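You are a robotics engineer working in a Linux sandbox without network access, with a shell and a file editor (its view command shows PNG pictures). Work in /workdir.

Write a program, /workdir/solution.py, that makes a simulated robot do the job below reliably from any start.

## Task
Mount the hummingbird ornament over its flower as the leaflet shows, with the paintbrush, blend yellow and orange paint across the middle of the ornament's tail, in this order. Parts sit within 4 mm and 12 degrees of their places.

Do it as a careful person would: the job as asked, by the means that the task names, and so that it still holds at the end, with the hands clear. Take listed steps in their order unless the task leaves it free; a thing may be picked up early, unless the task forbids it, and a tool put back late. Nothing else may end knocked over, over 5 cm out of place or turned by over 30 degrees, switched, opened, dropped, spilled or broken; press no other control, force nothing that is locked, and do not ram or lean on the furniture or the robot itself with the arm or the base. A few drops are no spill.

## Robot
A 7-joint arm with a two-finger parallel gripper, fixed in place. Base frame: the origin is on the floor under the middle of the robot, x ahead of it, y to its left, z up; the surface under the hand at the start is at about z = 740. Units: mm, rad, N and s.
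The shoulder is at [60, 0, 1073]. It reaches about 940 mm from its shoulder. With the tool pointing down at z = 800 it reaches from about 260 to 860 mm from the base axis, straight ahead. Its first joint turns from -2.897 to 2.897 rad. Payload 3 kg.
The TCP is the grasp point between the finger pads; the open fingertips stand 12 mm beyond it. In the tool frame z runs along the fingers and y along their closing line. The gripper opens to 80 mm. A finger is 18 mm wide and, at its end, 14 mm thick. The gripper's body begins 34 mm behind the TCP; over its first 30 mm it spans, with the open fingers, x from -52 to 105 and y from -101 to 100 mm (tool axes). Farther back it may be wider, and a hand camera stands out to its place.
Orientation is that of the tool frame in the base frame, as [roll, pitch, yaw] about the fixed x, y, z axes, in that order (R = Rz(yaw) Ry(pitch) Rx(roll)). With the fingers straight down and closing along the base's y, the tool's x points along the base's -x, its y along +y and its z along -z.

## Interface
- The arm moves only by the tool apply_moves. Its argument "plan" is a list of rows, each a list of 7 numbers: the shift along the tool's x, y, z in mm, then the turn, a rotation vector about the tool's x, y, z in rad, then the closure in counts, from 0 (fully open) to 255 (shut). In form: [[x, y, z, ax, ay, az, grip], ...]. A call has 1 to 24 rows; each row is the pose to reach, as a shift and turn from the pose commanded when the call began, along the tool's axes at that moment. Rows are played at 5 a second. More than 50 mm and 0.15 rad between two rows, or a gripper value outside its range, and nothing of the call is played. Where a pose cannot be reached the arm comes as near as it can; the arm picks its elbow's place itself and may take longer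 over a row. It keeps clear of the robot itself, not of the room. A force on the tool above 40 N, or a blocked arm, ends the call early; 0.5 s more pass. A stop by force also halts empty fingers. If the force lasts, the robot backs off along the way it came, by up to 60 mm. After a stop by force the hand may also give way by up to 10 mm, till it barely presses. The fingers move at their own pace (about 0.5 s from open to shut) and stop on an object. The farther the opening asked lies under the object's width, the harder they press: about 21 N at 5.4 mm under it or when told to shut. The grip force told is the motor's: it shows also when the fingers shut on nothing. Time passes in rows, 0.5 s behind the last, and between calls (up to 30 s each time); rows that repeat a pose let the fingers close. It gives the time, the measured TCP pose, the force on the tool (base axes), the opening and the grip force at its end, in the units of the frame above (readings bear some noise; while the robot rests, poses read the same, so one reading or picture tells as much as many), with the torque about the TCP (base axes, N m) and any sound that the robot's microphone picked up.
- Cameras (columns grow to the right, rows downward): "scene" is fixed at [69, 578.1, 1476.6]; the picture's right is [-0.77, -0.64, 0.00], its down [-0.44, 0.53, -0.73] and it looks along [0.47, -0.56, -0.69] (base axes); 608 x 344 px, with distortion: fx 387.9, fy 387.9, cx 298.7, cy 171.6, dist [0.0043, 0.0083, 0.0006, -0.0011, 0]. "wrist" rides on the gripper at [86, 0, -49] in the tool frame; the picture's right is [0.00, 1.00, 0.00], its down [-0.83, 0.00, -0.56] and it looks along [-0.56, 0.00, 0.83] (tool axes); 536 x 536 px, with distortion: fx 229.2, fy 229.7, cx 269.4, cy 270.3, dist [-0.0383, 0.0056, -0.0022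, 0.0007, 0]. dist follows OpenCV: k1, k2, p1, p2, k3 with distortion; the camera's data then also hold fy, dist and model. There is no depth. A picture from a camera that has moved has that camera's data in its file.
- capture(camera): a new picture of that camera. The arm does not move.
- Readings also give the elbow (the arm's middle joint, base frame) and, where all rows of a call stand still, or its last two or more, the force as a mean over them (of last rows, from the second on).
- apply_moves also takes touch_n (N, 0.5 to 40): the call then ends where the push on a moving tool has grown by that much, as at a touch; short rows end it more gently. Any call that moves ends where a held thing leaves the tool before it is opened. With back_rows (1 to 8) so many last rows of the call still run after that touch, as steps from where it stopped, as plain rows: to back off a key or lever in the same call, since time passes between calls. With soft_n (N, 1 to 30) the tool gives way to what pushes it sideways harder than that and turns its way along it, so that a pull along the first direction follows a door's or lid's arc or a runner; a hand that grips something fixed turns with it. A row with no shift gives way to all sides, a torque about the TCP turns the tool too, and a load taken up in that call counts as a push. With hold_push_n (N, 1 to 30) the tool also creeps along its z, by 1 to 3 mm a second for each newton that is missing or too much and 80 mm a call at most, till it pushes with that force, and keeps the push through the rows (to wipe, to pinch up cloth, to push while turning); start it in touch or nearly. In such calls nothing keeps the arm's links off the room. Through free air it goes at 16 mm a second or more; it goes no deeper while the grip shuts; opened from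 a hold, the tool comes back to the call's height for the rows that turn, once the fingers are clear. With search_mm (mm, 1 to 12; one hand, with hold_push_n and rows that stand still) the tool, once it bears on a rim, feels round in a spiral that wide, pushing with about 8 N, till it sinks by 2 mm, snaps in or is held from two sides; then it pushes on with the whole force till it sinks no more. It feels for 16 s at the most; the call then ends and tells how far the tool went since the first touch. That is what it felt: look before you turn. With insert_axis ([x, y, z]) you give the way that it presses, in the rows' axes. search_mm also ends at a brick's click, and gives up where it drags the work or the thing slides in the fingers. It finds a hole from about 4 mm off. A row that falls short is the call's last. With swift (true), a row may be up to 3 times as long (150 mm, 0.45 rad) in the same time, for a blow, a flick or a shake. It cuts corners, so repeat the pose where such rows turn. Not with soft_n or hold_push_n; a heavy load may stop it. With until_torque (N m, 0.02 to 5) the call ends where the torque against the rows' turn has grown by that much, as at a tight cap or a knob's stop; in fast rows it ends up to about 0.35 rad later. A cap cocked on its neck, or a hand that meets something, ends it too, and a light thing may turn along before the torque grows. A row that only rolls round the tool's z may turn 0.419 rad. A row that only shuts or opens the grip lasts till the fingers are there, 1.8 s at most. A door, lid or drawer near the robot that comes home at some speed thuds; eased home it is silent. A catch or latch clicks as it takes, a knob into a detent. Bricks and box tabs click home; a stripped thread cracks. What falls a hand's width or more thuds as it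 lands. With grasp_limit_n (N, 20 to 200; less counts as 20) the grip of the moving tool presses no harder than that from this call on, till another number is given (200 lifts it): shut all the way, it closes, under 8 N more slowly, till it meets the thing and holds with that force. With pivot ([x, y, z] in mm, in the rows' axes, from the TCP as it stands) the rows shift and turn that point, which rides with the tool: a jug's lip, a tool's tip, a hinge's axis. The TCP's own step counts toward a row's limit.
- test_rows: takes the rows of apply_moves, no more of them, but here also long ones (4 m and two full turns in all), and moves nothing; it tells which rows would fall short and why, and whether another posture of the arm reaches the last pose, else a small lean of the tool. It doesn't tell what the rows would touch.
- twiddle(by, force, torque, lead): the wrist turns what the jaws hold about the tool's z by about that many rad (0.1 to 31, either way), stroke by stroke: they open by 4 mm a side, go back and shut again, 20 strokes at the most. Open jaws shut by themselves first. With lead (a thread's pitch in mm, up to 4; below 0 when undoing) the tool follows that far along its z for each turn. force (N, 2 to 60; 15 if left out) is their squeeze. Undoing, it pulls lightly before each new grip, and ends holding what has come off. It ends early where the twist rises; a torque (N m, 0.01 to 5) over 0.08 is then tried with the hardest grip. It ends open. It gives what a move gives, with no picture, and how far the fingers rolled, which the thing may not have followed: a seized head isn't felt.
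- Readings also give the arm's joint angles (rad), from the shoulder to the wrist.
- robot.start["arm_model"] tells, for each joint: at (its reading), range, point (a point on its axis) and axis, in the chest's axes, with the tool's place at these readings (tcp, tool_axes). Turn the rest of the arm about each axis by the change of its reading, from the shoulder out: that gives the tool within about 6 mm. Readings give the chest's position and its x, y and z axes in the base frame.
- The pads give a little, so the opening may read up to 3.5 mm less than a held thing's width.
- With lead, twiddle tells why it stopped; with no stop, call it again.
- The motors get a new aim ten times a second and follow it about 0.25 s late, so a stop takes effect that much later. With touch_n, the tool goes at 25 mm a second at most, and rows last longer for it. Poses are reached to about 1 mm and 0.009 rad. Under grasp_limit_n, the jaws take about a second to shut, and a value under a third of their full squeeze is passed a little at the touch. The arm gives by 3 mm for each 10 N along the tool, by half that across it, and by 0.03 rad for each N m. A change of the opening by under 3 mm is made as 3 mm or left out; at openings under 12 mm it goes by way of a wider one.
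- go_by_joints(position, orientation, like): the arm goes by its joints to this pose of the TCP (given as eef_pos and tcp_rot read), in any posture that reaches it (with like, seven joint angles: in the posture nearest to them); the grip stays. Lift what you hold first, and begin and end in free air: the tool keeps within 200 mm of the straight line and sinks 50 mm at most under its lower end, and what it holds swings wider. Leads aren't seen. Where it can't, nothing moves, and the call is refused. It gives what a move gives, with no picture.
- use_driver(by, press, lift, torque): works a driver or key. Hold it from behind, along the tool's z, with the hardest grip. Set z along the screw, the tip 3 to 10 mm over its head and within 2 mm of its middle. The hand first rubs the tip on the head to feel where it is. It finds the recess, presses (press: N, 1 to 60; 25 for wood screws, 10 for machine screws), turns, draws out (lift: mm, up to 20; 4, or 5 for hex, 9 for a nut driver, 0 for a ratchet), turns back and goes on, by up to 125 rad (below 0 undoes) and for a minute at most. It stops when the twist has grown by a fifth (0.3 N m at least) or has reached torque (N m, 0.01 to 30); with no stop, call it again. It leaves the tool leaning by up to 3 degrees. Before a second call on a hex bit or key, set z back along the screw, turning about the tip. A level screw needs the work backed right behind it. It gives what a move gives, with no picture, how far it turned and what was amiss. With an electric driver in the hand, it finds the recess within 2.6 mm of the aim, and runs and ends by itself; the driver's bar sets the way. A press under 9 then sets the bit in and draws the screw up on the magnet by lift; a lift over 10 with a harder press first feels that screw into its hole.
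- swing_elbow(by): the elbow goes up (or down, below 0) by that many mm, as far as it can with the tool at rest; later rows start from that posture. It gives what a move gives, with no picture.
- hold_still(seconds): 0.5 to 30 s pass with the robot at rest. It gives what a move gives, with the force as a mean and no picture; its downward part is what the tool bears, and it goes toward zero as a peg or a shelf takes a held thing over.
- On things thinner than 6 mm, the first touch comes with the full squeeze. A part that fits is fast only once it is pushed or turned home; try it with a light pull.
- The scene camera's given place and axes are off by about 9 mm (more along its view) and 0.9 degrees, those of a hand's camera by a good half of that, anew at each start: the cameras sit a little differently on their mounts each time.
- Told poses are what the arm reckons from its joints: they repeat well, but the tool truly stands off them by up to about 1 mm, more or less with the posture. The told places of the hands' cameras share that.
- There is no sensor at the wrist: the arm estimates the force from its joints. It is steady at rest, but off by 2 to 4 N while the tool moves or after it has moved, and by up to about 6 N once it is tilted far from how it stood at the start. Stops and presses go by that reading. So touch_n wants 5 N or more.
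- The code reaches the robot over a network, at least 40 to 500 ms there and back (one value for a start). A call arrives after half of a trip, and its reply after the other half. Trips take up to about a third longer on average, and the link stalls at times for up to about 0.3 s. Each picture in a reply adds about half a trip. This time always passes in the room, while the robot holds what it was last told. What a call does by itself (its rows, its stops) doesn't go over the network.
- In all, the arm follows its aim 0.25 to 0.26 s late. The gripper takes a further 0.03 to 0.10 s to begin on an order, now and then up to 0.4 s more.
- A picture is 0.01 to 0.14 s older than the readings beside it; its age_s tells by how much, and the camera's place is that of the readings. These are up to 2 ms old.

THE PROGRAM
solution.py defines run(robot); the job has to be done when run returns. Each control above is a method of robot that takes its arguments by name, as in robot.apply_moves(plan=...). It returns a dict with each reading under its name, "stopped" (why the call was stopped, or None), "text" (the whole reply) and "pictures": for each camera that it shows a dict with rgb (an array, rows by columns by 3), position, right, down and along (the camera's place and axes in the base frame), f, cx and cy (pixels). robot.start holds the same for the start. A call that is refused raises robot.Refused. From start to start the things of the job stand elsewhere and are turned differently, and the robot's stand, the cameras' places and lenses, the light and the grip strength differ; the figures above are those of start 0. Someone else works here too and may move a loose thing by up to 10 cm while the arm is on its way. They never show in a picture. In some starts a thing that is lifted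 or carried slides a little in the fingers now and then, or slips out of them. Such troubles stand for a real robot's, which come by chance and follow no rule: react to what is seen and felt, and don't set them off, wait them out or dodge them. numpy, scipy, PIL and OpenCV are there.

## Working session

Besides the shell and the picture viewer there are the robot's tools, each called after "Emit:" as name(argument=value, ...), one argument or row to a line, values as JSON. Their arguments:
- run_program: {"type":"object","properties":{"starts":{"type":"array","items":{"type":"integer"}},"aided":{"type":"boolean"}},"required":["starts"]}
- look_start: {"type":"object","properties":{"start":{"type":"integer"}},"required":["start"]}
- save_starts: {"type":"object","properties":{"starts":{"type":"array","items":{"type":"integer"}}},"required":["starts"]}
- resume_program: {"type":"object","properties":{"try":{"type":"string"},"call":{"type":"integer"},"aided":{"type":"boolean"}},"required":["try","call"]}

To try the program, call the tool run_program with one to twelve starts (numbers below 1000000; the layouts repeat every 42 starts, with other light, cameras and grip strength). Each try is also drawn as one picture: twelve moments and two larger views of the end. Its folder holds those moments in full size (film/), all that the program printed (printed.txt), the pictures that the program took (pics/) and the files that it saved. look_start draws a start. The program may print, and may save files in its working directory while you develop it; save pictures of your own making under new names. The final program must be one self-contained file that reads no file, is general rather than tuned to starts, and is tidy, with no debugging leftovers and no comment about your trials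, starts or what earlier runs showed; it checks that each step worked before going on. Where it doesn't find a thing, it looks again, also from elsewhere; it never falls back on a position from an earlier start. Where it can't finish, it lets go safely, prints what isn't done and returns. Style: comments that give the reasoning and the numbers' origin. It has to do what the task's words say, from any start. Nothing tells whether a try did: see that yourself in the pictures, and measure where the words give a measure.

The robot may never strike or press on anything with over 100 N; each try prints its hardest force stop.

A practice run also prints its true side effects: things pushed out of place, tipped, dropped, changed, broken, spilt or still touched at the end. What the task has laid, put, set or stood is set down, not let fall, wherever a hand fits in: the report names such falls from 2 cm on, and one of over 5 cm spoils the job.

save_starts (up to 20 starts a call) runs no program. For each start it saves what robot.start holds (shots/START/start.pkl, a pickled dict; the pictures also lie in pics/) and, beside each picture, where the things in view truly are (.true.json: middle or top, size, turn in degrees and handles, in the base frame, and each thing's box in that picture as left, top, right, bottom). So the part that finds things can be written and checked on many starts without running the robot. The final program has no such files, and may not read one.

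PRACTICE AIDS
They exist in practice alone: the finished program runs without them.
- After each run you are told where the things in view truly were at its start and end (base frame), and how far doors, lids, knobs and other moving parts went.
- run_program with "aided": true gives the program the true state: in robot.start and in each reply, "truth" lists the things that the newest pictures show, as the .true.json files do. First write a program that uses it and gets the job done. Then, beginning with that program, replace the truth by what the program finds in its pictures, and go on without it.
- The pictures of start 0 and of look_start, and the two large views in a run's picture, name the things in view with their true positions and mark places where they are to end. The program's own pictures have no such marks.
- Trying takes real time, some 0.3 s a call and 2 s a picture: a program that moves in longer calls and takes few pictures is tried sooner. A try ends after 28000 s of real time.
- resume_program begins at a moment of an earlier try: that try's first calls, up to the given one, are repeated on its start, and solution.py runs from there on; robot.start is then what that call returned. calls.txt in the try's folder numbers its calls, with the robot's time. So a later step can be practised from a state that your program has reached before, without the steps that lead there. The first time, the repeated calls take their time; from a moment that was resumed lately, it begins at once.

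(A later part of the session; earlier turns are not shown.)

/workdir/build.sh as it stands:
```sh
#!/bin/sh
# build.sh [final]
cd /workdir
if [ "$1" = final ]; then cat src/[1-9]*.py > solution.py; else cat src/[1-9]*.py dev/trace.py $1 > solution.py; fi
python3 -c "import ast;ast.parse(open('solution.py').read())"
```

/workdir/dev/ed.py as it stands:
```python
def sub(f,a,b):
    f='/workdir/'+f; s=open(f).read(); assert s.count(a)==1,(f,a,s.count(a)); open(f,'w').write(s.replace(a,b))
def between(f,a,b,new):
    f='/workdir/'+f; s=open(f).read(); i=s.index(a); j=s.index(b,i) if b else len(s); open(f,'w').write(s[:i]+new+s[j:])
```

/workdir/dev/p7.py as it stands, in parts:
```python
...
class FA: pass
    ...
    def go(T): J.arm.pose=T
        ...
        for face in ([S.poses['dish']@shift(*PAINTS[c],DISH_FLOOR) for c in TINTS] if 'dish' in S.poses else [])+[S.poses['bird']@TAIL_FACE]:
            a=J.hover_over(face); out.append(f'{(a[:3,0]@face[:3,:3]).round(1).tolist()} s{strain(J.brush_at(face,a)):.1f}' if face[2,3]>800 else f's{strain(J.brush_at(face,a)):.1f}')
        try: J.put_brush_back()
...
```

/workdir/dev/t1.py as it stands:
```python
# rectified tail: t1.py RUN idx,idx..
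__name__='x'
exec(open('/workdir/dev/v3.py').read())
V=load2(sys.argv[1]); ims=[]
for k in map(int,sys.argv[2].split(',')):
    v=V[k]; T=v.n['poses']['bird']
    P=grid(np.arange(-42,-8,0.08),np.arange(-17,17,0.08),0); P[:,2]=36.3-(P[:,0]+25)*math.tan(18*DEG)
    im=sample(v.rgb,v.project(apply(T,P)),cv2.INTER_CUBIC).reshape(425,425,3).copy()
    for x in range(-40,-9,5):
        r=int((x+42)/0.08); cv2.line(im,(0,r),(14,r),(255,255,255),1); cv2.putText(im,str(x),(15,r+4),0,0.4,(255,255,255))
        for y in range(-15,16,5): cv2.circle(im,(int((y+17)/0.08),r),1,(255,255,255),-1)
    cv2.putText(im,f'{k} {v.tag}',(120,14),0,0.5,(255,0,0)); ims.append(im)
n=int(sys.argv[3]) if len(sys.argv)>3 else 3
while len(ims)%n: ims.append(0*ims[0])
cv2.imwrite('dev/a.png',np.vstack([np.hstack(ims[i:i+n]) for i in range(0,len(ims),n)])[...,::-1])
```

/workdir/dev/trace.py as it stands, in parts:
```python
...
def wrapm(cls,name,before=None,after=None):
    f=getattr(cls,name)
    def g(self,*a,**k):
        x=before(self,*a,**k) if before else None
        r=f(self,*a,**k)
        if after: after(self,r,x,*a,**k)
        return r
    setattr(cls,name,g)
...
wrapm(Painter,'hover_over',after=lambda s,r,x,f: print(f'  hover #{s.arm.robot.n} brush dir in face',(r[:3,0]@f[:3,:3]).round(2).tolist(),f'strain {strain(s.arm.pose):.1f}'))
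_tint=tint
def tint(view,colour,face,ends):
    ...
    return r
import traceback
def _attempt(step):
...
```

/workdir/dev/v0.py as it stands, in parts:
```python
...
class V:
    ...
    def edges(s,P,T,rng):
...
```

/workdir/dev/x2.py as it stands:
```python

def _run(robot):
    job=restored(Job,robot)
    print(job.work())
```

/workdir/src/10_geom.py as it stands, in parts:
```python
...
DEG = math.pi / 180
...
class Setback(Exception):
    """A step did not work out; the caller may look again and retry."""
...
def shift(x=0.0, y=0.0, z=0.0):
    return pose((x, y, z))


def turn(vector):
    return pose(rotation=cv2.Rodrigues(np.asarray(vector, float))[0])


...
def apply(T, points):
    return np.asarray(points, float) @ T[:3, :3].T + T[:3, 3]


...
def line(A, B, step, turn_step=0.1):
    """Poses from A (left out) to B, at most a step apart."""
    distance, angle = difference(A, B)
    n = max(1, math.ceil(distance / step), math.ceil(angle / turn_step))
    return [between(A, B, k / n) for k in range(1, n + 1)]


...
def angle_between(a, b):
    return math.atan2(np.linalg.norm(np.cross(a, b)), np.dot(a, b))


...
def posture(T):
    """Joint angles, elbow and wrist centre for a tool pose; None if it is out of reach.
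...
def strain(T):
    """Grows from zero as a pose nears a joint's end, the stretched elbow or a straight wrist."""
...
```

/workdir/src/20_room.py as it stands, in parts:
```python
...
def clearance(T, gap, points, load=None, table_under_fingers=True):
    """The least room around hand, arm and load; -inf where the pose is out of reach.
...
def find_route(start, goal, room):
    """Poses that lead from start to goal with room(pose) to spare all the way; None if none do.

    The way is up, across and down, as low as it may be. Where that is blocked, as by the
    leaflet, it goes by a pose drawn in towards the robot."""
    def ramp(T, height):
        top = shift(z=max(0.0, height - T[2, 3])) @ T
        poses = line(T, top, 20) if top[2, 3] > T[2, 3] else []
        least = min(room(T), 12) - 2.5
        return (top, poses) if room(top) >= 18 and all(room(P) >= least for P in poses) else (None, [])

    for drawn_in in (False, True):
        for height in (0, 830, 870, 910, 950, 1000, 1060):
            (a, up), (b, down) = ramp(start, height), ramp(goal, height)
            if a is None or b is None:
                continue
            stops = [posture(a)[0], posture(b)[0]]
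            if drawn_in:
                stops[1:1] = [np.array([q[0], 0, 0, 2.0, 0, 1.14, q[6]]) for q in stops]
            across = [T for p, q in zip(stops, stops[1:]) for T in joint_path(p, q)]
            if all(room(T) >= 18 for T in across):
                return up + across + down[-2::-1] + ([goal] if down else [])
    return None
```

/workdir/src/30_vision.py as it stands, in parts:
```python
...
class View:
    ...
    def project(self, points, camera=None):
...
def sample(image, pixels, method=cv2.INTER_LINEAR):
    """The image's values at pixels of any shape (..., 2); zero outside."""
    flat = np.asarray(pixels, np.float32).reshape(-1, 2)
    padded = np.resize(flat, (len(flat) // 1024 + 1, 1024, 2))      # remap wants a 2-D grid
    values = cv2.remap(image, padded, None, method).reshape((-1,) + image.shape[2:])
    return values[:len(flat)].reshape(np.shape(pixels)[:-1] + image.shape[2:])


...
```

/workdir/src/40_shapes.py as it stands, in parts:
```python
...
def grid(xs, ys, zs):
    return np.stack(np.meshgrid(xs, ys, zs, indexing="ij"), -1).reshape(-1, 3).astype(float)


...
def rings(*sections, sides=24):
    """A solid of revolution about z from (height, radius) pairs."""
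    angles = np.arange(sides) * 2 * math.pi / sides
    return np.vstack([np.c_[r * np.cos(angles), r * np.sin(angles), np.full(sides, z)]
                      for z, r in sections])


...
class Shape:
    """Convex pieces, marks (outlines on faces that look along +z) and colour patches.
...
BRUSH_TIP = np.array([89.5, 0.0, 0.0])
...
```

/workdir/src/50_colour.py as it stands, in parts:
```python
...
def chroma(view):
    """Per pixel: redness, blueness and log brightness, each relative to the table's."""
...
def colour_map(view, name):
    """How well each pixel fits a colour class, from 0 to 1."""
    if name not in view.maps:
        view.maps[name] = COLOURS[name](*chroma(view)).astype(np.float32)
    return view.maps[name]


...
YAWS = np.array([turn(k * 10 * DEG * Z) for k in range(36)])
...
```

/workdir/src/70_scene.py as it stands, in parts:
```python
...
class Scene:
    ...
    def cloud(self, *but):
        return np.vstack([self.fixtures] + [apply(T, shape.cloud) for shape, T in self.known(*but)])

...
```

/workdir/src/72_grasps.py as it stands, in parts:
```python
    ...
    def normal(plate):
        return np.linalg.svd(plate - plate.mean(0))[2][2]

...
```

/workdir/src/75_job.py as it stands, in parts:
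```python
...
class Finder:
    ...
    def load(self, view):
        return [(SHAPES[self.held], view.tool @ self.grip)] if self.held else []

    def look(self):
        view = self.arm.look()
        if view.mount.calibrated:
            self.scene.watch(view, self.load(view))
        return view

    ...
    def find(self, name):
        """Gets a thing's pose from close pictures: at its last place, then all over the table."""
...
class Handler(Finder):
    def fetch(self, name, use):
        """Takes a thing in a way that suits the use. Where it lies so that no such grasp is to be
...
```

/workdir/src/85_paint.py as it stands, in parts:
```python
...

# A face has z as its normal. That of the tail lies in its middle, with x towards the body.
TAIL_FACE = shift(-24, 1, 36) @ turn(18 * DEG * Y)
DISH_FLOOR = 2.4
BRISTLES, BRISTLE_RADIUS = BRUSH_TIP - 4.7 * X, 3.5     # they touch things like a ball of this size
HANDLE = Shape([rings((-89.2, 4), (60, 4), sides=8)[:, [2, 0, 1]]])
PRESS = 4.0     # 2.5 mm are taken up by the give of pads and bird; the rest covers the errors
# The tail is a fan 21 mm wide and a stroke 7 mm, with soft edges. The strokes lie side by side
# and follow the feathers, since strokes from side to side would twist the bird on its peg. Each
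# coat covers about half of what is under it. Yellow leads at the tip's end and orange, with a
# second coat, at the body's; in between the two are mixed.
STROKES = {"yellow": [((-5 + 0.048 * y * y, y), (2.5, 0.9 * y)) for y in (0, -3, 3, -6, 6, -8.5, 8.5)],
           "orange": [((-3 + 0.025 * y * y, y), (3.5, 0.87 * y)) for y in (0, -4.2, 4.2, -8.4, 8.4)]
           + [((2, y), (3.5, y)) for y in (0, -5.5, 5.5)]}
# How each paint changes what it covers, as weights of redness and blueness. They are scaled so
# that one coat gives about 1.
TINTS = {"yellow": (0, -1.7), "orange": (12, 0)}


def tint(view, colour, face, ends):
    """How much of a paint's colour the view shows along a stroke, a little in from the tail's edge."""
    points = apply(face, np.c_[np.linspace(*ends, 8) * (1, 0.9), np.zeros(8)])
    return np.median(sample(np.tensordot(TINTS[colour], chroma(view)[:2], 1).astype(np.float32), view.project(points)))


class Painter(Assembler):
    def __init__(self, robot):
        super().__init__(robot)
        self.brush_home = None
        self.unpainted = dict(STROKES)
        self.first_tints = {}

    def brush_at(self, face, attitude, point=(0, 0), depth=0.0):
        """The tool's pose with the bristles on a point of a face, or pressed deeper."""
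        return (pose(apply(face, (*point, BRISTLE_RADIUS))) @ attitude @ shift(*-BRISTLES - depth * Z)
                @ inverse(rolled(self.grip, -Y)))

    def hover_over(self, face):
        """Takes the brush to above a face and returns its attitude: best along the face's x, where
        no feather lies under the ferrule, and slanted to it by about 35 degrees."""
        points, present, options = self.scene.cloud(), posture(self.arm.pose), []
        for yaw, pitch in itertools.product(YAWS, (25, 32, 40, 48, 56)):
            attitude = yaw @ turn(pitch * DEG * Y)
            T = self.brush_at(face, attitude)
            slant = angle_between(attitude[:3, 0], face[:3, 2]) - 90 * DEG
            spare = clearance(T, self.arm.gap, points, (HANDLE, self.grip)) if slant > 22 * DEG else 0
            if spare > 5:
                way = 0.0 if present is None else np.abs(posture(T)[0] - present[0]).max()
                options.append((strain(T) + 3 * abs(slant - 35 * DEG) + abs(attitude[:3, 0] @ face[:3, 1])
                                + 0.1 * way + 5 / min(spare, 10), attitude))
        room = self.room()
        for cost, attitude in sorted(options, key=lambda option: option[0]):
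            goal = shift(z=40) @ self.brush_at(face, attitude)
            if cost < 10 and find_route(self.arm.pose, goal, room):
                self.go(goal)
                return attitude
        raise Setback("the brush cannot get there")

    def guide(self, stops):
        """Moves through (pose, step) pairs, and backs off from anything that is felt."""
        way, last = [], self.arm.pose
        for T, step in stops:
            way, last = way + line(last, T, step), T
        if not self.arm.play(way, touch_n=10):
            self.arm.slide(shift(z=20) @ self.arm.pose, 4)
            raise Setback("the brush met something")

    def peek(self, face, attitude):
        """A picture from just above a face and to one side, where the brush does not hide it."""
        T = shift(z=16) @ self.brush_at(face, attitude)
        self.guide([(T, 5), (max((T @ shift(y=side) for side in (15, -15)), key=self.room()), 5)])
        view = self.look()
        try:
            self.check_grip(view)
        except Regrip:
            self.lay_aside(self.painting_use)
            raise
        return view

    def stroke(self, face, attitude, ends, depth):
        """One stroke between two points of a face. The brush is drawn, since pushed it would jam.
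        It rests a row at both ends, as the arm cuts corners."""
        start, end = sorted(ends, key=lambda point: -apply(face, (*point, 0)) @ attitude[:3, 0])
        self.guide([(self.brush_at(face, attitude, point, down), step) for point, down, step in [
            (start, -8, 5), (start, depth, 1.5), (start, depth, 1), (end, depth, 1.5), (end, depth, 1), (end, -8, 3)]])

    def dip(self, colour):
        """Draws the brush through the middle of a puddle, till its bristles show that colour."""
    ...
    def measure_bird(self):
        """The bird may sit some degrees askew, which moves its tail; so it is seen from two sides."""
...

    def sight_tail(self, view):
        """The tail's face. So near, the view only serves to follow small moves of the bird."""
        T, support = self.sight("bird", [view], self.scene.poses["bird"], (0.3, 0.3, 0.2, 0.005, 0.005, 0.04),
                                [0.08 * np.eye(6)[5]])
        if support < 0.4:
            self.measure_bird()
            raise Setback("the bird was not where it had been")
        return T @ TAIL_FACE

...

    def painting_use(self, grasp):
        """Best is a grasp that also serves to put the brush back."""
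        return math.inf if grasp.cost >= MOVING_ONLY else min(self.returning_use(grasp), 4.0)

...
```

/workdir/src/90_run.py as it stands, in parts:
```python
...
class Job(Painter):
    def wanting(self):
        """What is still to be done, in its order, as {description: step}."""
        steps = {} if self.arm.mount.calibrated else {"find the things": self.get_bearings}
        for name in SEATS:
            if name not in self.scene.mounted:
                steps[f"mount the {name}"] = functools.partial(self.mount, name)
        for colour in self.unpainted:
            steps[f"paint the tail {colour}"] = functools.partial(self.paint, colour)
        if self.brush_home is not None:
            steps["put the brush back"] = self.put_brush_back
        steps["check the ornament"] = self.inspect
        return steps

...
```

```bash
cd /workdir; head -c 7000 runs/020_start0/printed.txt
```

```text
PAINT yellow # 0
    sight bird p0 0.94 [0.15, -0.13, -0.33] [-0.5, -0.6, -0.9] truth d[-0.5, 0.1, 0.0] yaw-92.0 tilt0 z[816.0, 882.0]
    sight bird p2 0.76 [-0.17, -0.02, 0.44] [-0.5, -0.5, -0.7] truth d[-0.4, 0.4, 0.8] yaw-92.0 tilt0 z[816.0, 882.0]
found dish p4 [588.0, -167.0, 744.0] tilt 0 truth d[0.3, 0.5, -0.5] yaw4.0 tilt0 z[740.0, 749.0]
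found brush p6 [609.0, -209.0, 754.0] tilt 1 truth d[-0.6, 1.0, 0.5] yaw-146.0 tilt2 z[747.0, 760.0]
  take brush #13 at [10.0, 0.0, 10.0] z [0.0, 0.0, -1.0] y [0.0, -1.0, 0.0]
    #19 1 {'grasp_limit_n': 25.0} -> z763.4 gap8.7 F[-1.1, 0.3, 1.4] 
  hover #21 brush dir in face [0.72, -0.26, -0.64] strain 0.0
    grip p9 q0.86 [-0.3, -0.3] -0.0 truth d[0.1, 0.4, 0.5] yaw-10.0 tilt40 z[755.0, 878.0] 
    grip p10 q0.83 [-0.5, -0.4] 1.4 truth d[-0.2, 0.6, 0.5] yaw-10.0 tilt38 z[757.0, 874.0] 
  hover #27 brush dir in face [0.86, 0.03, -0.51] strain 0.0
    grip p11 q0.91 [0.2, -0.0] 1.0 truth d[-0.3, 0.6, -0.3] yaw-90.0 tilt48 z[864.0, 1003.0] 
    sight bird p11 0.04 [-0.17, -0.02, 0.44] [-0.5, -0.5, -0.7] 
    PLINTH False [0.0, 0.0, 0.0] [0.0, 0.0, 0.0]
    sight bird p13 0.98 [-0.19, 0.21, 0.22] [-0.7, -1.1, 0.9] truth d[-0.1, 0.3, 0.6] yaw-92.0 tilt0 z[816.0, 882.0]
    sight bird p15 0.79 [-0.54, 0.02, 0.18] [-0.7, -0.7, -0.3] truth d[-0.4, 0.4, 0.5] yaw-92.0 tilt0 z[816.0, 882.0]
Could not paint the tail yellow: the bird was not where it had been.
PAINT yellow # 37
  hover #39 brush dir in face [0.72, -0.26, -0.64] strain 0.0
    grip p16 q0.84 [-0.2, 0.4] -0.2 truth d[-0.6, 0.6, 0.4] yaw-10.0 tilt40 z[755.0, 878.0] 
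    grip p17 q0.82 [-0.3, -0.4] 1.7 truth d[-0.2, 0.9, 0.9] yaw-10.0 tilt38 z[757.0, 876.0] 
  hover #45 brush dir in face [0.86, 0.03, -0.51] strain 0.1
    grip p18 q0.88 [0.2, -0.2] 0.3 truth d[0.4, 0.9, -0.3] yaw-90.0 tilt48 z[864.0, 1003.0] 
    sight bird p18 0.04 [-0.54, 0.02, 0.18] [-0.7, -0.7, -0.3] 
    PLINTH False [0.0, 0.0, 0.0] [0.0, 0.0, 0.0]
    sight bird p20 0.94 [0.22, 0.3, -0.33] [-0.5, -1.1, 0.6] truth d[-0.0, 1.0, 0.1] yaw-92.0 tilt0 z[816.0, 882.0]
    sight bird p22 0.77 [0.3, -0.05, 0.26] [-0.6, -0.7, -0.3] truth d[-0.5, 0.6, 0.6] yaw-92.0 tilt0 z[816.0, 882.0]
Could not paint the tail yellow: the bird was not where it had been.
PAINT yellow # 55
  hover #57 brush dir in face [0.72, -0.26, -0.64] strain 0.0
    grip p23 q0.80 [-0.2, 0.1] -0.3 truth d[-0.5, 0.4, 0.0] yaw-10.0 tilt40 z[754.0, 877.0] 
    grip p24 q0.80 [-0.5, -0.4] 1.8 truth d[0.0, 0.3, 0.6] yaw-10.0 tilt38 z[757.0, 874.0] 
  hover #63 brush dir in face [0.86, 0.03, -0.51] strain 0.1
    grip p25 q0.85 [0.1, -0.1] 0.2 truth d[-0.2, 0.4, 1.0] yaw-90.0 tilt47 z[864.0, 1002.0] 
    sight bird p25 0.04 [0.3, -0.05, 0.26] [-0.6, -0.7, -0.3] 
    PLINTH False [0.0, 0.0, 0.0] [0.0, 0.0, 0.0]
    sight bird p27 0.96 [-0.12, 0.27, 0.03] [-0.5, -1.1, 0.8] truth d[-0.0, 0.8, 0.5] yaw-92.0 tilt0 z[816.0, 882.0]
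    sight bird p29 0.80 [-0.0, -0.21, 0.51] [-0.6, -0.7, -0.2] truth d[-0.6, 0.4, 0.9] yaw-92.0 tilt0 z[816.0, 882.0]
Could not paint the tail yellow: the bird was not where it had been.
PAINT yellow # 73
  hover #75 brush dir in face [0.72, -0.26, -0.64] strain 0.0
    grip p30 q0.74 [-0.9, 0.2] -0.1 truth d[0.6, 0.8, 1.0] yaw-11.0 tilt39 z[755.0, 877.0] 
    grip p31 q0.73 [-0.5, -0.5] 1.3 truth d[0.5, 0.0, 1.8] yaw-10.0 tilt37 z[757.0, 874.0] 
  hover #81 brush dir in face [0.92, 0.03, -0.39] strain 0.0
    grip p32 q0.82 [0.2, 0.1] 0.6 truth d[-0.3, 0.6, 1.4] yaw-91.0 tilt38 z[865.0, 984.0] 
    sight bird p32 0.04 [-0.0, -0.21, 0.51] [-0.6, -0.7, -0.2] 
    PLINTH False [0.0, 0.0, 0.0] [0.0, 0.0, 0.0]
    sight bird p34 0.95 [-0.25, 0.38, 0.11] [-0.2, -1.2, -0.1] truth d[-0.2, 0.5, 0.6] yaw-92.0 tilt0 z[816.0, 882.0]
    sight bird p36 0.78 [-0.46, -0.13, 0.26] [-0.7, -0.9, -0.1] truth d[-0.4, 0.5, 0.6] yaw-92.0 tilt0 z[816.0, 882.0]
Could not paint the tail yellow: the bird was not where it had been.
PAINT yellow # 91
  hover #92 brush dir in face [-0.8, -0.29, -0.53] strain 0.2
    grip p37 q0.56 [-0.4, 0.1] -0.6 truth d[-0.8, 1.4, 0.6] yaw-150.0 tilt31 z[756.0, 857.0] 
    grip p38 q0.57 [-0.1, 0.3] 1.1 truth d[0.3, 0.8, 0.6] yaw-150.0 tilt30 z[757.0, 855.0] 
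  hover #99 brush dir in face [0.92, 0.03, -0.39] strain 0.0
    grip p39 q0.81 [-0.0, -0.3] -0.2 truth d[-0.2, 0.6, 1.5] yaw-90.0 tilt39 z[864.0, 984.0] 
    sight bird p39 0.04 [-0.46, -0.13, 0.26] [-0.7, -0.9, -0.1] 
    PLINTH False [0.0, 0.0, 0.0] [0.0, 0.0, 0.0]
    sight bird p41 0.98 [0.02, 0.41, -0.17] [-0.3, -0.9, 0.4] truth d[0.1, 0.9, 0.2] yaw-92.0 tilt0 z[816.0, 882.0]
    sight bird p43 0.78 [0.13, -0.23, 0.13] [-0.6, -0.5, -0.2] truth d[-0.5, 0.6, 0.5] yaw-92.0 tilt0 z[816.0, 882.0]
Could not paint the tail yellow: the bird was not where it had been.
PAINT yellow # 109
  hover #111 brush dir in face [-0.8, -0.29, -0.53] strain 0.2
    grip p44 q0.57 [0.0, 0.2] 0.2 truth d[-0.5, 1.3, 1.2] yaw-150.0 tilt31 z[756.0, 855.0] 
    grip p45 q0.62 [-0.0, 0.2] 0.7 truth d[0.2, 1.0, 1.0] yaw-150.0 tilt31 z[755.0, 855.0] 
  hover #118 brush dir in face [0.17, 0.77, -0.61] strain 0.0
    grip p46 q0.83 [-0.7, 0.0] 0.3 truth d[-0.4, 0.8, 1.3] yaw1.0 tilt39 z[865.0, 986.0] 
    sight bird p46 0.58 [0.26, -0.57, 0.15] [-0.6, -0.5, 0.1] 
    grip p47 q0.76 [-0.5, 0.3] 2.3 truth d[-0.5, 0.6, 0.3] yaw0.0 tilt37 z[866.0, 983.0] 
    sight bird p47 0.58 [-0.08, -0.43, 0.32] [-0.4, -0.7, 0.1] 
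0:1.76 -3:1.75 3:2.28 -6:1.69 6:2.84 -8.5:1.16 8.5:2.51
PAINT orange # 130
  hover #131 brush dir in face [0.84, -0.15, -0.53] strain 0.1
    grip p48 q0.63 [0.0, -0.1] -0.1 truth d[0.0, 0.4, 1.3] yaw-1.0 tilt32 z[755.0, 858.0] 
    grip p49 q0.64 [-0.3, -0.2] 1.0 truth d[-0.3, 0.8, 1.2] yaw0.0 tilt31 z[757.0, 856.0] 
  hover #137 brush dir in face [0.04, 0.76, -0.65] strain 0.0
    grip p50 q0.65 [0.0, 0.0] -0.1 truth d[0.4, 0.3, 0.4] yaw10.0 tilt39 z[864.0, 985.0] 
    sight bird p50 0.55 [-0.16, -0.43, 0.12] [-0.5, -0.5, -0.0] 
    grip p51 q0.65 [-0.6, 0.3] 4.2 truth d[-0.4, 0.2, 0.8] yaw10.0 tilt36 z[868.0, 980.0] 
    sight bird p51 0.58 [-0.15, -0.76, 0.28] [-0.3, -0.7, 0.1] 
0:1.80 -4.2:2.52 4.2:2.15 -8.4:0.41 8.4:0.63 0:1.22 -5.5:1.03 5.5:0.33
  hover #152 brush dir in face [-0.89, -0.16, -0.42] strain 0.5
    grip p52 q0.60 [-1.5, 0.7] 0.4 truth d[0.3, 1.8, 0.0] yaw-160.0 tilt25 z[756.0, 840.0] 
    grip p53 q0.57 [-0.6, -0.1] 0.8 truth d[0.4, 1.2, 0.8] yaw-160.0 tilt23 z[757.0, 837.0] 
  hover #159 brush dir in face [0.04, 0.76, -0.65] strain 0.0
    grip p54 q0.74 [0.0, -0.3] -0.1 truth d[0.0, -0.1, 1.2] yaw10.0 tilt39 z[865.0, 986.0] 
    sight bird p54 0.66 [0.2, -0.53, 0.18] [-0.3, -0.5, 0.1] 
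5.5:-0.87
    grip p55 q0.67 [-0.4, 0.3] 1.6 truth d[-0.7, -0.1, 0.3] yaw11.0 tilt38 z[866.0, 983.0] 
    sight bird p55 0.61 [0.06, -0.49, 0.3] [-0.4, -0.6, 0.3] 
5.5:-0.69
Could not paint the tail orange: the brush cannot get there.
PAINT orange # 165
Could not paint the tail orange: the brush cannot get there.
PAINT orange # 166
Could not paint the tail orange: the brush 
```

```bash
cd /workdir; python3 dev/v3.py 020_start0 11,11r,32,46,51,55 268 0.8 3 268
```

```text
(no output)
```

View /workdir/dev/a.png

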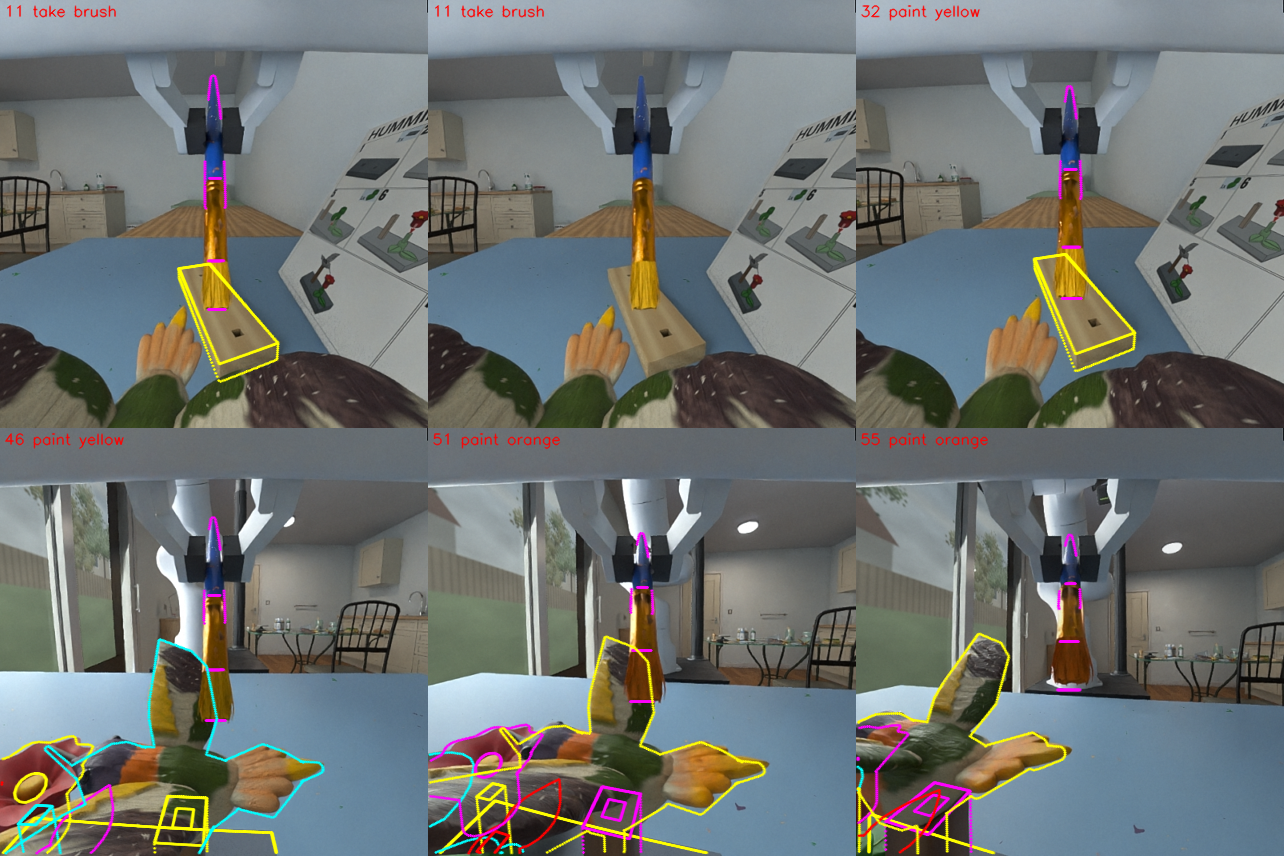

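```bash
cd /workdir; python3 dev/t1.py 020_start0 11,32,46,47,50,51,54,55 4
```

```text
(no output)
```

View /workdir/dev/a.png

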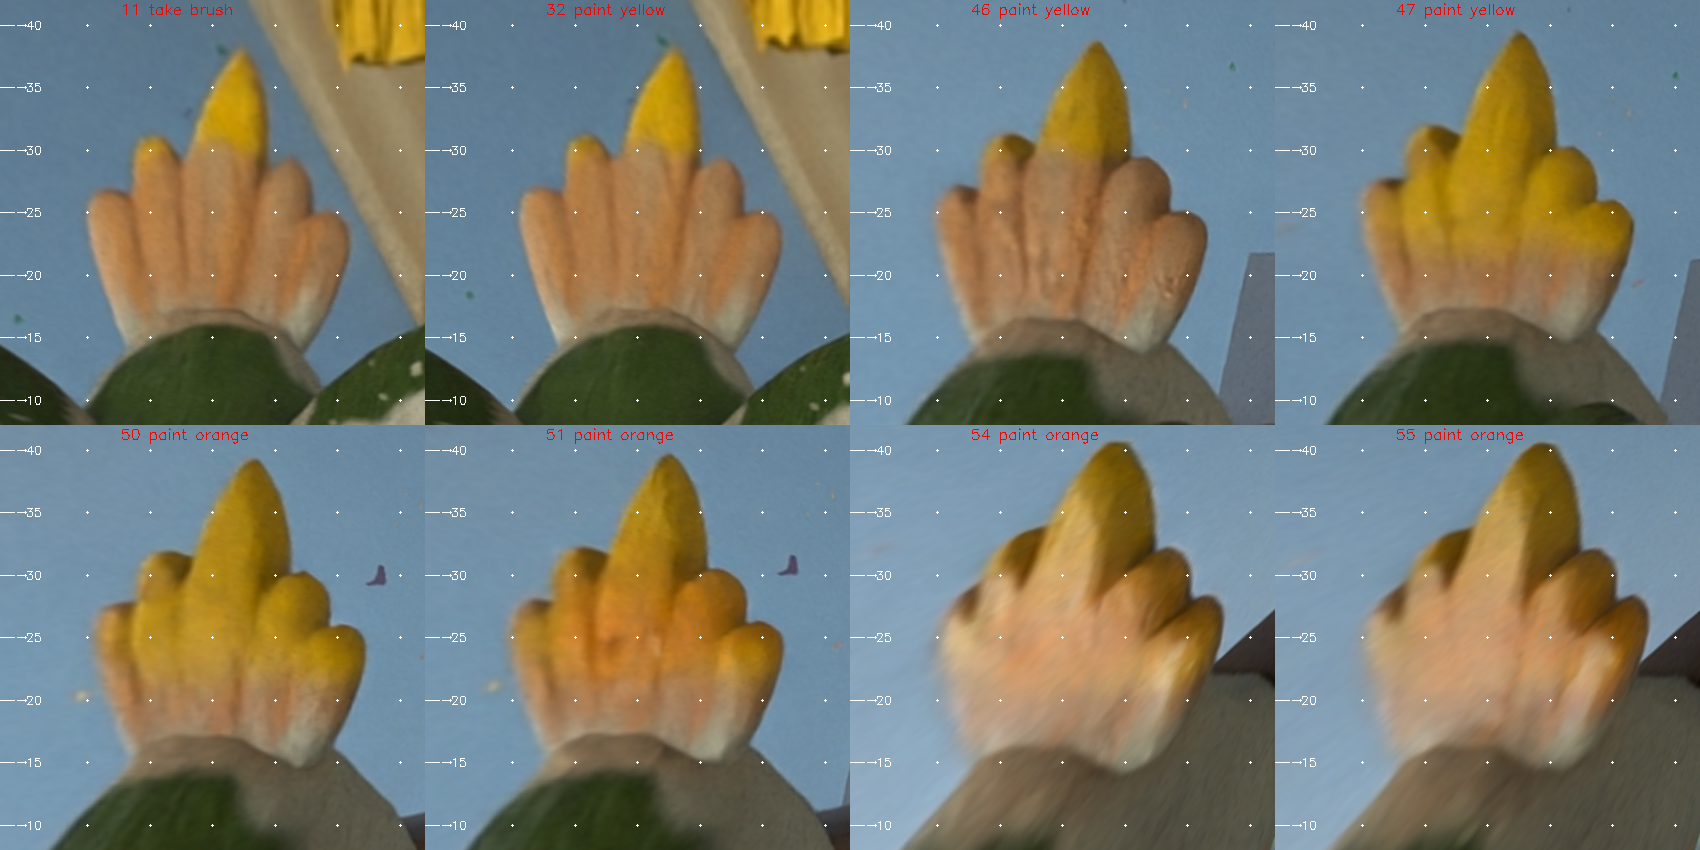

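```bash
cd /workdir; grep -n "before\|dab\|stroke\|depth" runs/017_start0/printed.txt | cut -c1-130 | tail -9; tail -2 runs/017_start0/printed.txt; tail -2 runs/016_start0/printed.txt; python3 - <<'EOF'
import pickle
for r in ('016_start0','017_start0'):
    L=pickle.load(open(f'/workdir/runs/{r}/log.pkl','rb')); print(r,[(k,l['tag']) for k,l in enumerate(L)][-12:])
EOF
```

```text
15:depth -6 p16 q0.84 tip in tool [78.8  7.3] tip over face [ 0.7 -5.9  8.4] F[-0.6 -0.7 -0.5] dish[([587.0, -170.0, 745.0], 5.0, 
19:before p19 q0.88 tip in tool [78.4  6.1] tip over face [-20.8   3.7   9.1] F[-1.5  0.8 -1.6] dish[([587.0, -170.0, 745.0], 5.0,
20:depth 2 p20 q0.87 tip in tool [78.3  6.3] tip over face [0.6 0.7 1.9] F[-0.7  1.5 -0.4] dish[([587.0, -170.0, 745.0], 5.0, 0)] 
21:depth 4 p21 q0.88 tip in tool [78.4  5.6] tip over face [0.6 0.1 0.4] F[-1.   1.5 -0.1] dish[([587.0, -170.0, 745.0], 5.0, 0)] 
22:depth 6 p22 q0.88 tip in tool [78.3  3.9] tip over face [ 0.5 -0.4 -0. ] F[-1.3  1.   0. ] dish[([587.0, -170.0, 745.0], 5.0, 0
23:depth 7.5 p23 q0.88 tip in tool [78.3  3. ] tip over face [ 0.5 -0.6  0.2] F[-1.3  1.3 -0.6] dish[([587.0, -170.0, 745.0], 5.0,
24:dab p24 q0.82 tip in tool [78.   4.1] tip over face [-21.    5.9  10.9] F[-2.1  0.5 -2.4] dish[([587.0, -170.0, 745.0], 5.0, 0)
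25:stroke p25 q0.85 tip in tool [78.   2.9] tip over face [-21.4   7.6  11. ] F[-3.2 -0.5 -1.2] dish[([587.0, -170.0, 745.0], 5.0,
26:stroke p26 q0.85 tip in tool [78.   2.5] tip over face [-21.1   7.1  11.2] F[-1.2  0.4 -0.9] dish[([587.0, -170.0, 745.0], 5.0,
    grip p26 q0.85 [-0.7, 1.6] 3.7 truth d[-0.8, 0.9, -0.2] yaw-10.0 tilt42 z[865.0, 991.0] 
pictures 28 real 1079 robot 762.8
    grip p22 q0.72 [-1.2, -3.2] -5.3 truth d[8.2, -0.9, 10.3] yaw-10.0 tilt38 z[864.0, 983.0] 
pictures 24 real 1032 robot 791.0
016_start0 [(12, 'paint blue'), (13, 'paint blue'), (14, 'paint blue'), (15, 'paint blue'), (16, 'dip yellow'), (17, 'dip yellow'), (18, 'paint yellow'), (19, 'paint yellow'), (20, 'paint yellow'), (21, 'paint yellow'), (22, 'paint yellow'), (23, 'paint yellow')]
017_start0 [(16, 'dip blue'), (17, 'dip blue'), (18, 'paint blue'), (19, 'paint blue'), (20, 'paint blue'), (21, 'paint blue'), (22, 'paint blue'), (23, 'paint blue'), (24, 'paint blue'), (25, 'paint blue'), (26, 'paint blue'), (27, 'paint blue')]
```

```bash
cd /workdir; python3 dev/t1.py 016_start0 15,23 2; cp dev/a.png /tmp/a1.png; python3 dev/t1.py 017_start0 24,25,26,27 4; python3 -c "
import cv2,numpy as np
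a=cv2.imread('/tmp/a1.png'); b=cv2.imread('/workdir/dev/a.png')
cv2.imwrite('/workdir/dev/a.png',np.vstack([np.hstack([a,b[:,:425]]),b[:,425:]]))"
```

```text
(no output)
```

View /workdir/dev/a.png

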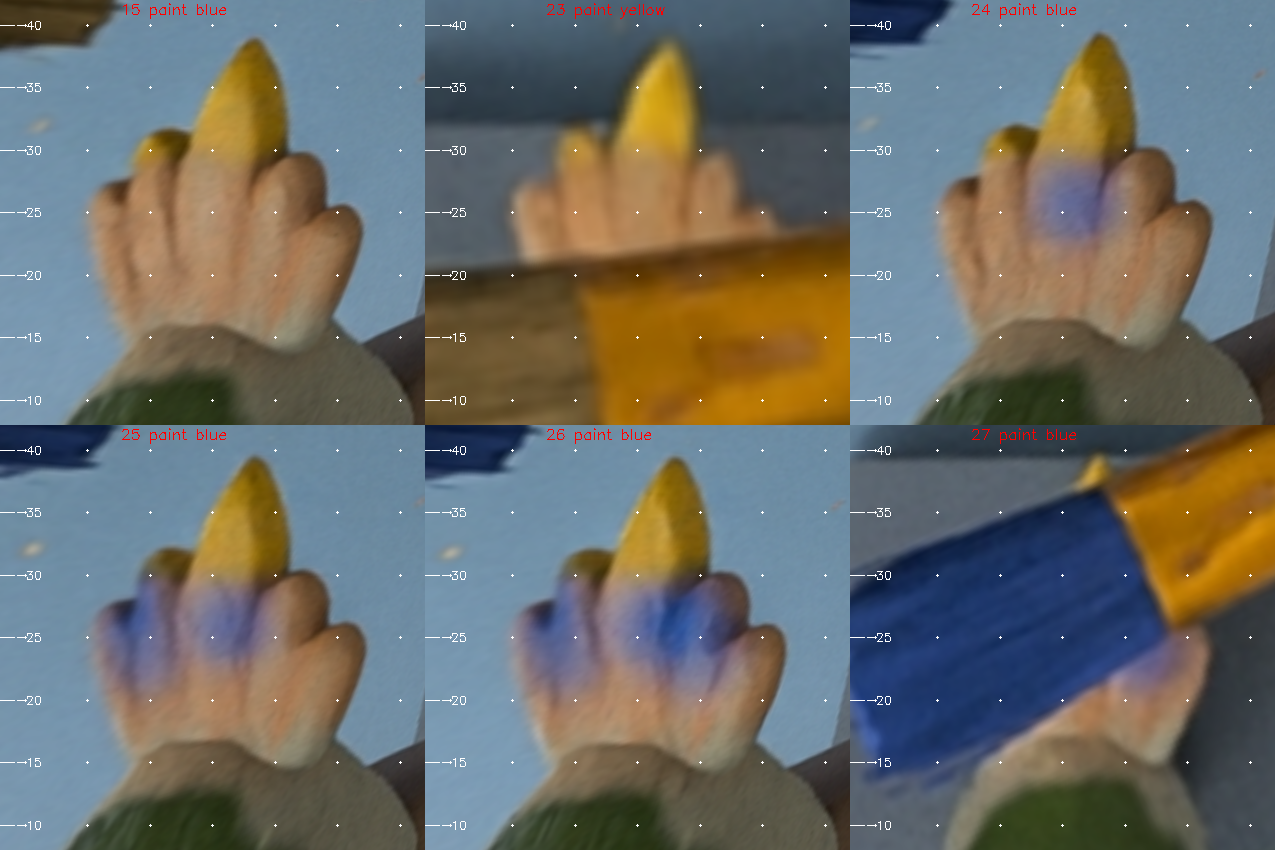

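```bash
cd /workdir; cat > /tmp/e.py <<'EOF'
exec(open('/workdir/dev/ed.py').read())
f='src/85_paint.py'
between(f,"# A face has z","    def brush_at(",'''# A face has z as its normal. That of the tail lies in its middle, with x towards the body.
TAIL_FACE = shift(-25.5, 1, 36.5) @ turn(18 * DEG * Y)
DISH_FLOOR = 2.4
BRISTLES, BRISTLE_RADIUS = BRUSH_TIP - 4.7 * X, 3.5     # they touch things like a ball of this size
HANDLE = Shape([rings((-89.2, 4), (60, 4), sides=8)[:, [2, 0, 1]]])
PRESS = 4.0     # 2.5 mm are taken up by the give of pads and bird; the rest covers the errors
# The tail is a fan 21 mm wide and a stroke 7 mm, with soft edges. The strokes lie side by side
# and follow the feathers, since strokes from side to side would twist the bird on its peg. The
# outer feathers are shorter. Yellow leads at the tip's end and orange at the body's, and in
# between the two are mixed.
LANES = (0, -3, 3, -6, 6, -8.5, 8.5)
STROKES = {colour: np.array([((start + 0.045 * y * y, y), (start + 6, 0.93 * y)) for y in LANES])
           for colour, start in [("yellow", -3.6), ("orange", -2.8)]}
# How each paint changes what it covers, as weights of redness and blueness. They are scaled so
# that a good coat gives 2 or more.
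TINTS = {"yellow": (0, -2), "orange": (14, 0)}


def tints(view, colour, face):
    """How much of a paint's colour the view shows along each lane, a little in from the tail's edge."""
    starts, ends = np.swapaxes(STROKES[colour] * (1, 0.9), 0, 1)
    points = apply(face, np.linspace(starts, ends, 8) @ [X, Y])
    tint = np.tensordot(TINTS[colour], chroma(view)[:2], 1).astype(np.float32)
    return np.median(sample(tint, view.project(points)), 0)


class Painter(Assembler):
    def __init__(self, robot):
        super().__init__(robot)
        self.brush_home = None
        self.coats = {colour: np.zeros(len(LANES)) for colour in STROKES}       # of the unfinished colours

''')
between(f,"    def hover_over(","    def guide(",'''    def hover_over(self, face):
        """Takes the brush to above a face and returns its attitude: best along the face's x, where
        no feather lies under the ferrule, and slanted to it by about 35 degrees."""
        points, present, options = self.scene.cloud(), posture(self.arm.pose), []
        for yaw, pitch in itertools.product(YAWS, (25, 32, 40, 48, 56)):
            attitude = yaw @ turn(pitch * DEG * Y)
            T, slant = self.brush_at(face, attitude), angle_between(attitude[:3, 0], face[:3, 2]) - 90 * DEG
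            if slant > 22 * DEG and strain(T) < 10:
                way = 0.0 if present is None else np.abs(posture(T)[0] - present[0]).max()
                options.append((strain(T) + 3 * abs(slant - 35 * DEG) + 1.5 * abs(attitude[:3, 0] @ face[:3, 1])
                                + 0.1 * way, attitude, T))
        room = self.room()
        for _, attitude, T in sorted(options, key=lambda option: option[0]):
            # The strokes reach 8 mm to either side.
            sides = [T @ shift(y=side) for side in (0, -8, 8)]
            if (all(clearance(P, self.arm.gap, points, (HANDLE, self.grip)) > 4 for P in sides)
                    and all(room(shift(z=z) @ T) > 8 for z in (18, 29)) and room(self.aside(face, attitude)) > 6
                    and find_route(self.arm.pose, shift(z=40) @ T, room)):
                self.go(shift(z=40) @ T)
                return attitude
        raise Setback("the brush cannot get there")

    def aside(self, face, attitude):
        """A pose just above a face and to one side, from which the brush does not hide it."""
        T, room = shift(z=16) @ self.brush_at(face, attitude), self.room()
        return max((T @ shift(y=side) for side in (15, -15)), key=lambda T: min(room(T), 7))

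''')
between(f,"    def peek(","        view = self.look()\n        try:",'''    def peek(self, face, attitude):
        """A picture of a face from aside, which also tells how the brush now sits in the fingers."""
        self.guide([(shift(z=16) @ self.brush_at(face, attitude), 5), (self.aside(face, attitude), 5)])
''')
between(f,"    def sight_tail(","    def painting_use(",'''    def peek_at_tail(self, colour, face, attitude):
        """The lanes' tints. Bare or painted, the tail has a warm colour, so it is known by that."""
        view = self.peek(face, attitude)
        if sample(colour_map(view, "warm"), view.project(apply(face, grid([-1, 1, 3], range(-7, 8, 2), 0)))).mean() < 0.7:
            self.measure_bird()
            raise Setback("the bird was not where it had been")
        return tints(view, colour, face)

    def paint(self, colour):
        """Makes the strokes of one colour. Those that leave too little paint are made again,
        deeper and, as the tail falls away to its sides, farther out."""
        if self.held is None:
            self.measure_bird()
            self.find("dish")
            self.fetch("brush", self.painting_use)
        coats = self.coats[colour]
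        for extra in range(3):
            if coats.min() < 1:
                self.dip(colour)
                face = self.scene.poses["bird"] @ TAIL_FACE
                attitude = self.hover_over(face)
                before = self.peek_at_tail(colour, face, attitude)
                for k, ends in enumerate(STROKES[colour][coats < 1]):
                    # The brush stays pivoted, so each stroke goes a little deeper.
                    self.stroke(face, attitude, ends * (1, 1 + 0.08 * extra), PRESS + 0.7 * extra + 0.3 * k)
                coats += self.peek_at_tail(colour, face, attitude) - before
        # Glare may hide a thin coat, and an outermost lane may be seen off the tail's edge.
        if np.sum(coats < 0.5) > 1:
            self.measure_bird()
            raise Setback(f"the {colour} paint does not cover the tail")
        del self.coats[colour]

''')
sub('src/90_run.py',"self.unpainted","self.coats")
sub('src/20_room.py','''    def ramp(T, height):
        top = shift(z=max(0.0, height - T[2, 3])) @ T
        poses = line(T, top, 20) if top[2, 3] > T[2, 3] else []
        least = min(room(T), 12) - 2.5
''','''    def ramp(T, height, wanted):
        top = shift(z=max(0.0, height - T[2, 3])) @ T
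        poses = line(T, top, 2 * wanted) if top[2, 3] > T[2, 3] else []
        least = min(room(T) - 2.5, wanted)
''')
sub('src/20_room.py','''    for drawn_in in (False, True):
        for height in (0, 830, 870, 910, 950, 1000, 1060):
            (a, up), (b, down) = ramp(start, height), ramp(goal, height)
''','''    for wanted, drawn_in in itertools.product((9.5, 3.5), (False, True)):
        for height in (0, 830, 870, 910, 950, 1000, 1060):
            (a, up), (b, down) = ramp(start, height, wanted), ramp(goal, height, wanted)
''')
sub('src/20_room.py','''    leaflet, it goes by a pose drawn in towards the robot."""''','''    leaflet, it goes by a pose drawn in towards the robot. The way up or down may be tight,
    if it has to be, and is then slower."""''')
between('dev/trace.py',"_tint=tint","import traceback","""wrapm(Painter,'peek_at_tail',after=lambda s,r,x,c,*a: print('    tints',r.round(1).tolist(),'coats',s.coats[c].round(1).tolist()))
""")
sub('dev/p7.py',"a=J.hover_over(face);","J.arm.pose=J.arm.pose; a=J.hover_over(face);")
EOF
python3 /tmp/e.py; ./build.sh; (python3 dev/p7.py "range(0,21)" > /tmp/a.txt 2>&1 & python3 dev/p7.py "range(21,42)" > /tmp/b.txt 2>&1; wait); cat /tmp/a.txt /tmp/b.txt | sed 's/TAKE\[[^]]*\]//g' | cut -c1-150; ./build.sh "dev/state.py dev/x2.py"
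```

```text
1287
0 r589 rel-125 z753 |  c0.5 | s0.2 | s0.1 | [0.8, 0.0, -0.6] s0.1 | PUT 0mm 0d 2s
1 r696 rel157 z754 |  c0.1 | [0.8, -0.0, -0.6] s0.0 | PUT 0mm 0d 2s
2 r443 rel97 z753 |  c0.5 | s0.0 | s0.0 | [0.8, 0.0, -0.6] s0.0 | PUT 0mm 0d 2s
3 r583 rel21 z745 |  c0.5 | s0.0 | s0.0 | [-0.7, -0.0, -0.7] s0.0 | PUT 0mm 0d 1s
4 r715 rel51 z745 |  c0.9 | s0.0 | s0.0 | [0.8, 0.1, -0.6] s0.2 | PUT 0mm 0d 1s
5 r499 rel-132 z754 |  c0.1 | [0.8, -0.0, -0.6] s0.0 | PUT 0mm 0d 3s
6 r467 rel-177 z753 |  c0.1 | [-0.7, -0.1, -0.7] s0.0 | PUT 0mm 0d 2s
7 r467 rel68 z745 |  c1.2 | s0.0 | s0.0 | [-0.7, 0.0, -0.7] s0.0 | PUT 0mm 0d 1s
8 r636 rel-101 z745 |  c0.4 | s0.2 | s0.1 | [-0.7, -0.0, -0.7] s0.0 | PUT 0mm 0d 1s
9 r542 rel174 z745 |  c0.6 | s0.0 | s0.1 | [-0.7, 0.0, -0.7] s0.1 | PUT 0mm 0d 1s
10 r487 rel56 z753 |  c0.9 | s0.4 | s0.1 | [0.8, -0.0, -0.6] s0.0 | PUT 0mm 0d 3s
11 r787 rel-54 z753 |  c0.1 | [-0.7, 0.0, -0.7] s0.0 | PUT 0mm 0d 2s
12 r506 rel-70 z753 |  c0.5 | s0.0 | s0.1 | [0.8, 0.0, -0.6] s0.1 | PUT 0mm 0d 2s
13 r496 rel-66 z745 |  c0.4 | s0.0 | s0.0 | [0.8, -0.0, -0.6] s0.4 | PUT 0mm 0d 1s
14 r636 rel71 z753 |  c0.4 | s0.0 | s0.0 | [-0.7, 0.0, -0.7] s0.0 | PUT 0mm 0d 2s
15 r434 rel50 z745 |  c1.1 | s0.4 | s0.3 | [-0.7, 0.0, -0.7] s0.0 | PUT 0mm 0d 1s
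16 r657 rel-17 z753 |  c0.4 | s0.1 | s0.0 | [-0.7, 0.0, -0.7] s0.0 | PUT 0mm 0d 3s
17 r771 rel-104 z745 |  c0.4 | [-0.7, -0.0, -0.7] s0.0 | PUT 0mm 0d 0s
18 r452 rel-84 z745 |  c0.9 | s0.0 | s0.0 | [0.8, 0.0, -0.6] s0.0 | PUT 0mm 0d 1s
19 r329 rel-105 z745 |  c0.9 | s0.2 | s0.1 | [0.8, -0.0, -0.6] s0.1 | PUT 0mm 0d 1s
20 r490 rel140 z745 |  c0.6 | s0.0 | s0.5 | [-0.7, -0.1, -0.7] s0.0 | PUT 0mm 0d 1s
1287
21 r521 rel63 z745 |  c0.6 | s0.0 | s0.2 | [0.8, -0.3, -0.5] s0.0 | PUT 0mm 0d 1s
22 r576 rel144 z745 |  c0.4 | [-0.7, 0.0, -0.7] s0.0 | PUT 0mm 0d 0s
23 r404 rel-131 z745 |  c0.6 | [0.8, -0.2, -0.6] s0.1 | PUT 0mm 0d 0s
24 r757 rel63 z751 |  c0.2 | [-0.7, 0.0, -0.7] s0.0 | PUT 0mm 0d 1s
25 r398 rel151 z745 |  c0.9 | s0.1 | s0.2 | [-0.7, 0.1, -0.7] s0.0 | PUT 0mm 0d 1s
26 r388 rel88 z745 |  c0.9 | s0.0 | s0.0 | [0.8, 0.0, -0.6] s0.0 | PUT 0mm 0d 1s
27 r634 rel-38 z745 |  c0.4 | [-0.7, 0.0, -0.7] s0.0 | PUT 0mm 0d 0s
28 r522 rel170 z746 |  c0.4 | s0.3 | s0.4 | [0.8, -0.0, -0.6] s0.2 | PUT 0mm 0d 1s
29 r476 rel22 z753 |  c0.8 | [0.8, 0.0, -0.6] s0.0 | PUT 0mm 0d 2s
30 r601 rel15 z748 |  c4.3 | PUT 442mm 14d |  c0.6 | s0.0 | s0.0 | [0.8, -0.0, -0.6] s0.0 | PUT 20mm 0d 4s
31 r529 rel-100 z745 |  c0.6 | s0.0 | s0.1 | [0.8, -0.0, -0.6] s0.0 | PUT 0mm 0d 1s
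32 r578 rel17 z752 |  c0.2 | [-0.7, 0.0, -0.7] s0.0 | PUT 0mm 0d 2s
33 r568 rel168 z745 |  c3.6 | PUT 366mm 161d |  c0.5 | s0.0 | s0.0 | [0.9, 0.0, -0.5] s0.0 | PUT 0mm 0d 2s
34 r345 rel-179 z745 |  c0.9 | [0.8, -0.0, -0.6] s0.0 | PUT 0mm 0d 0s
35 r537 rel13 z745 |  c0.5 | s0.3 | s0.1 | [0.8, 0.0, -0.6] s0.1 | PUT 0mm 0d 1s
36 r417 rel96 z745 |  c4.2 | PUT 587mm 79d |  c1.1 | s0.3 | s0.3 | [-0.7, -0.0, -0.7] s0.2 | PUT 8mm 0d 1s
37 r563 rel87 z752 |  c0.5 | s0.2 | s0.1 | [-0.7, -0.1, -0.7] s0.0 | PUT 0mm 0d 2s
38 r716 rel51 z754 |  c0.0 | [0.9, 0.0, -0.4] s0.0 | PUT 0mm 0d 2s
39 r740 rel17 z753 |  c0.2 | [0.8, 0.0, -0.6] s0.2 | PUT 0mm 0d 1s
40 r815 rel179 z745 |  c0.5 | s0.0 | s0.0 | [0.9, -0.1, -0.5] s0.0 | PUT 0mm 0d 1s
41 r748 rel-4 z749 |  c0.2 | s0.0 | s0.0 | [-0.7, -0.0, -0.7] s0.0 | PUT 0mm 0d 1s
```

```bash
cd /workdir; sed -i 's/range(-7, 8, 2), 0)))).mean() < 0.7/range(-7, 8, 2), 0)))).mean() < 0.4/' src/85_paint.py; ./build.sh "dev/state.py dev/x2.py"
```

```text
(no output)
```

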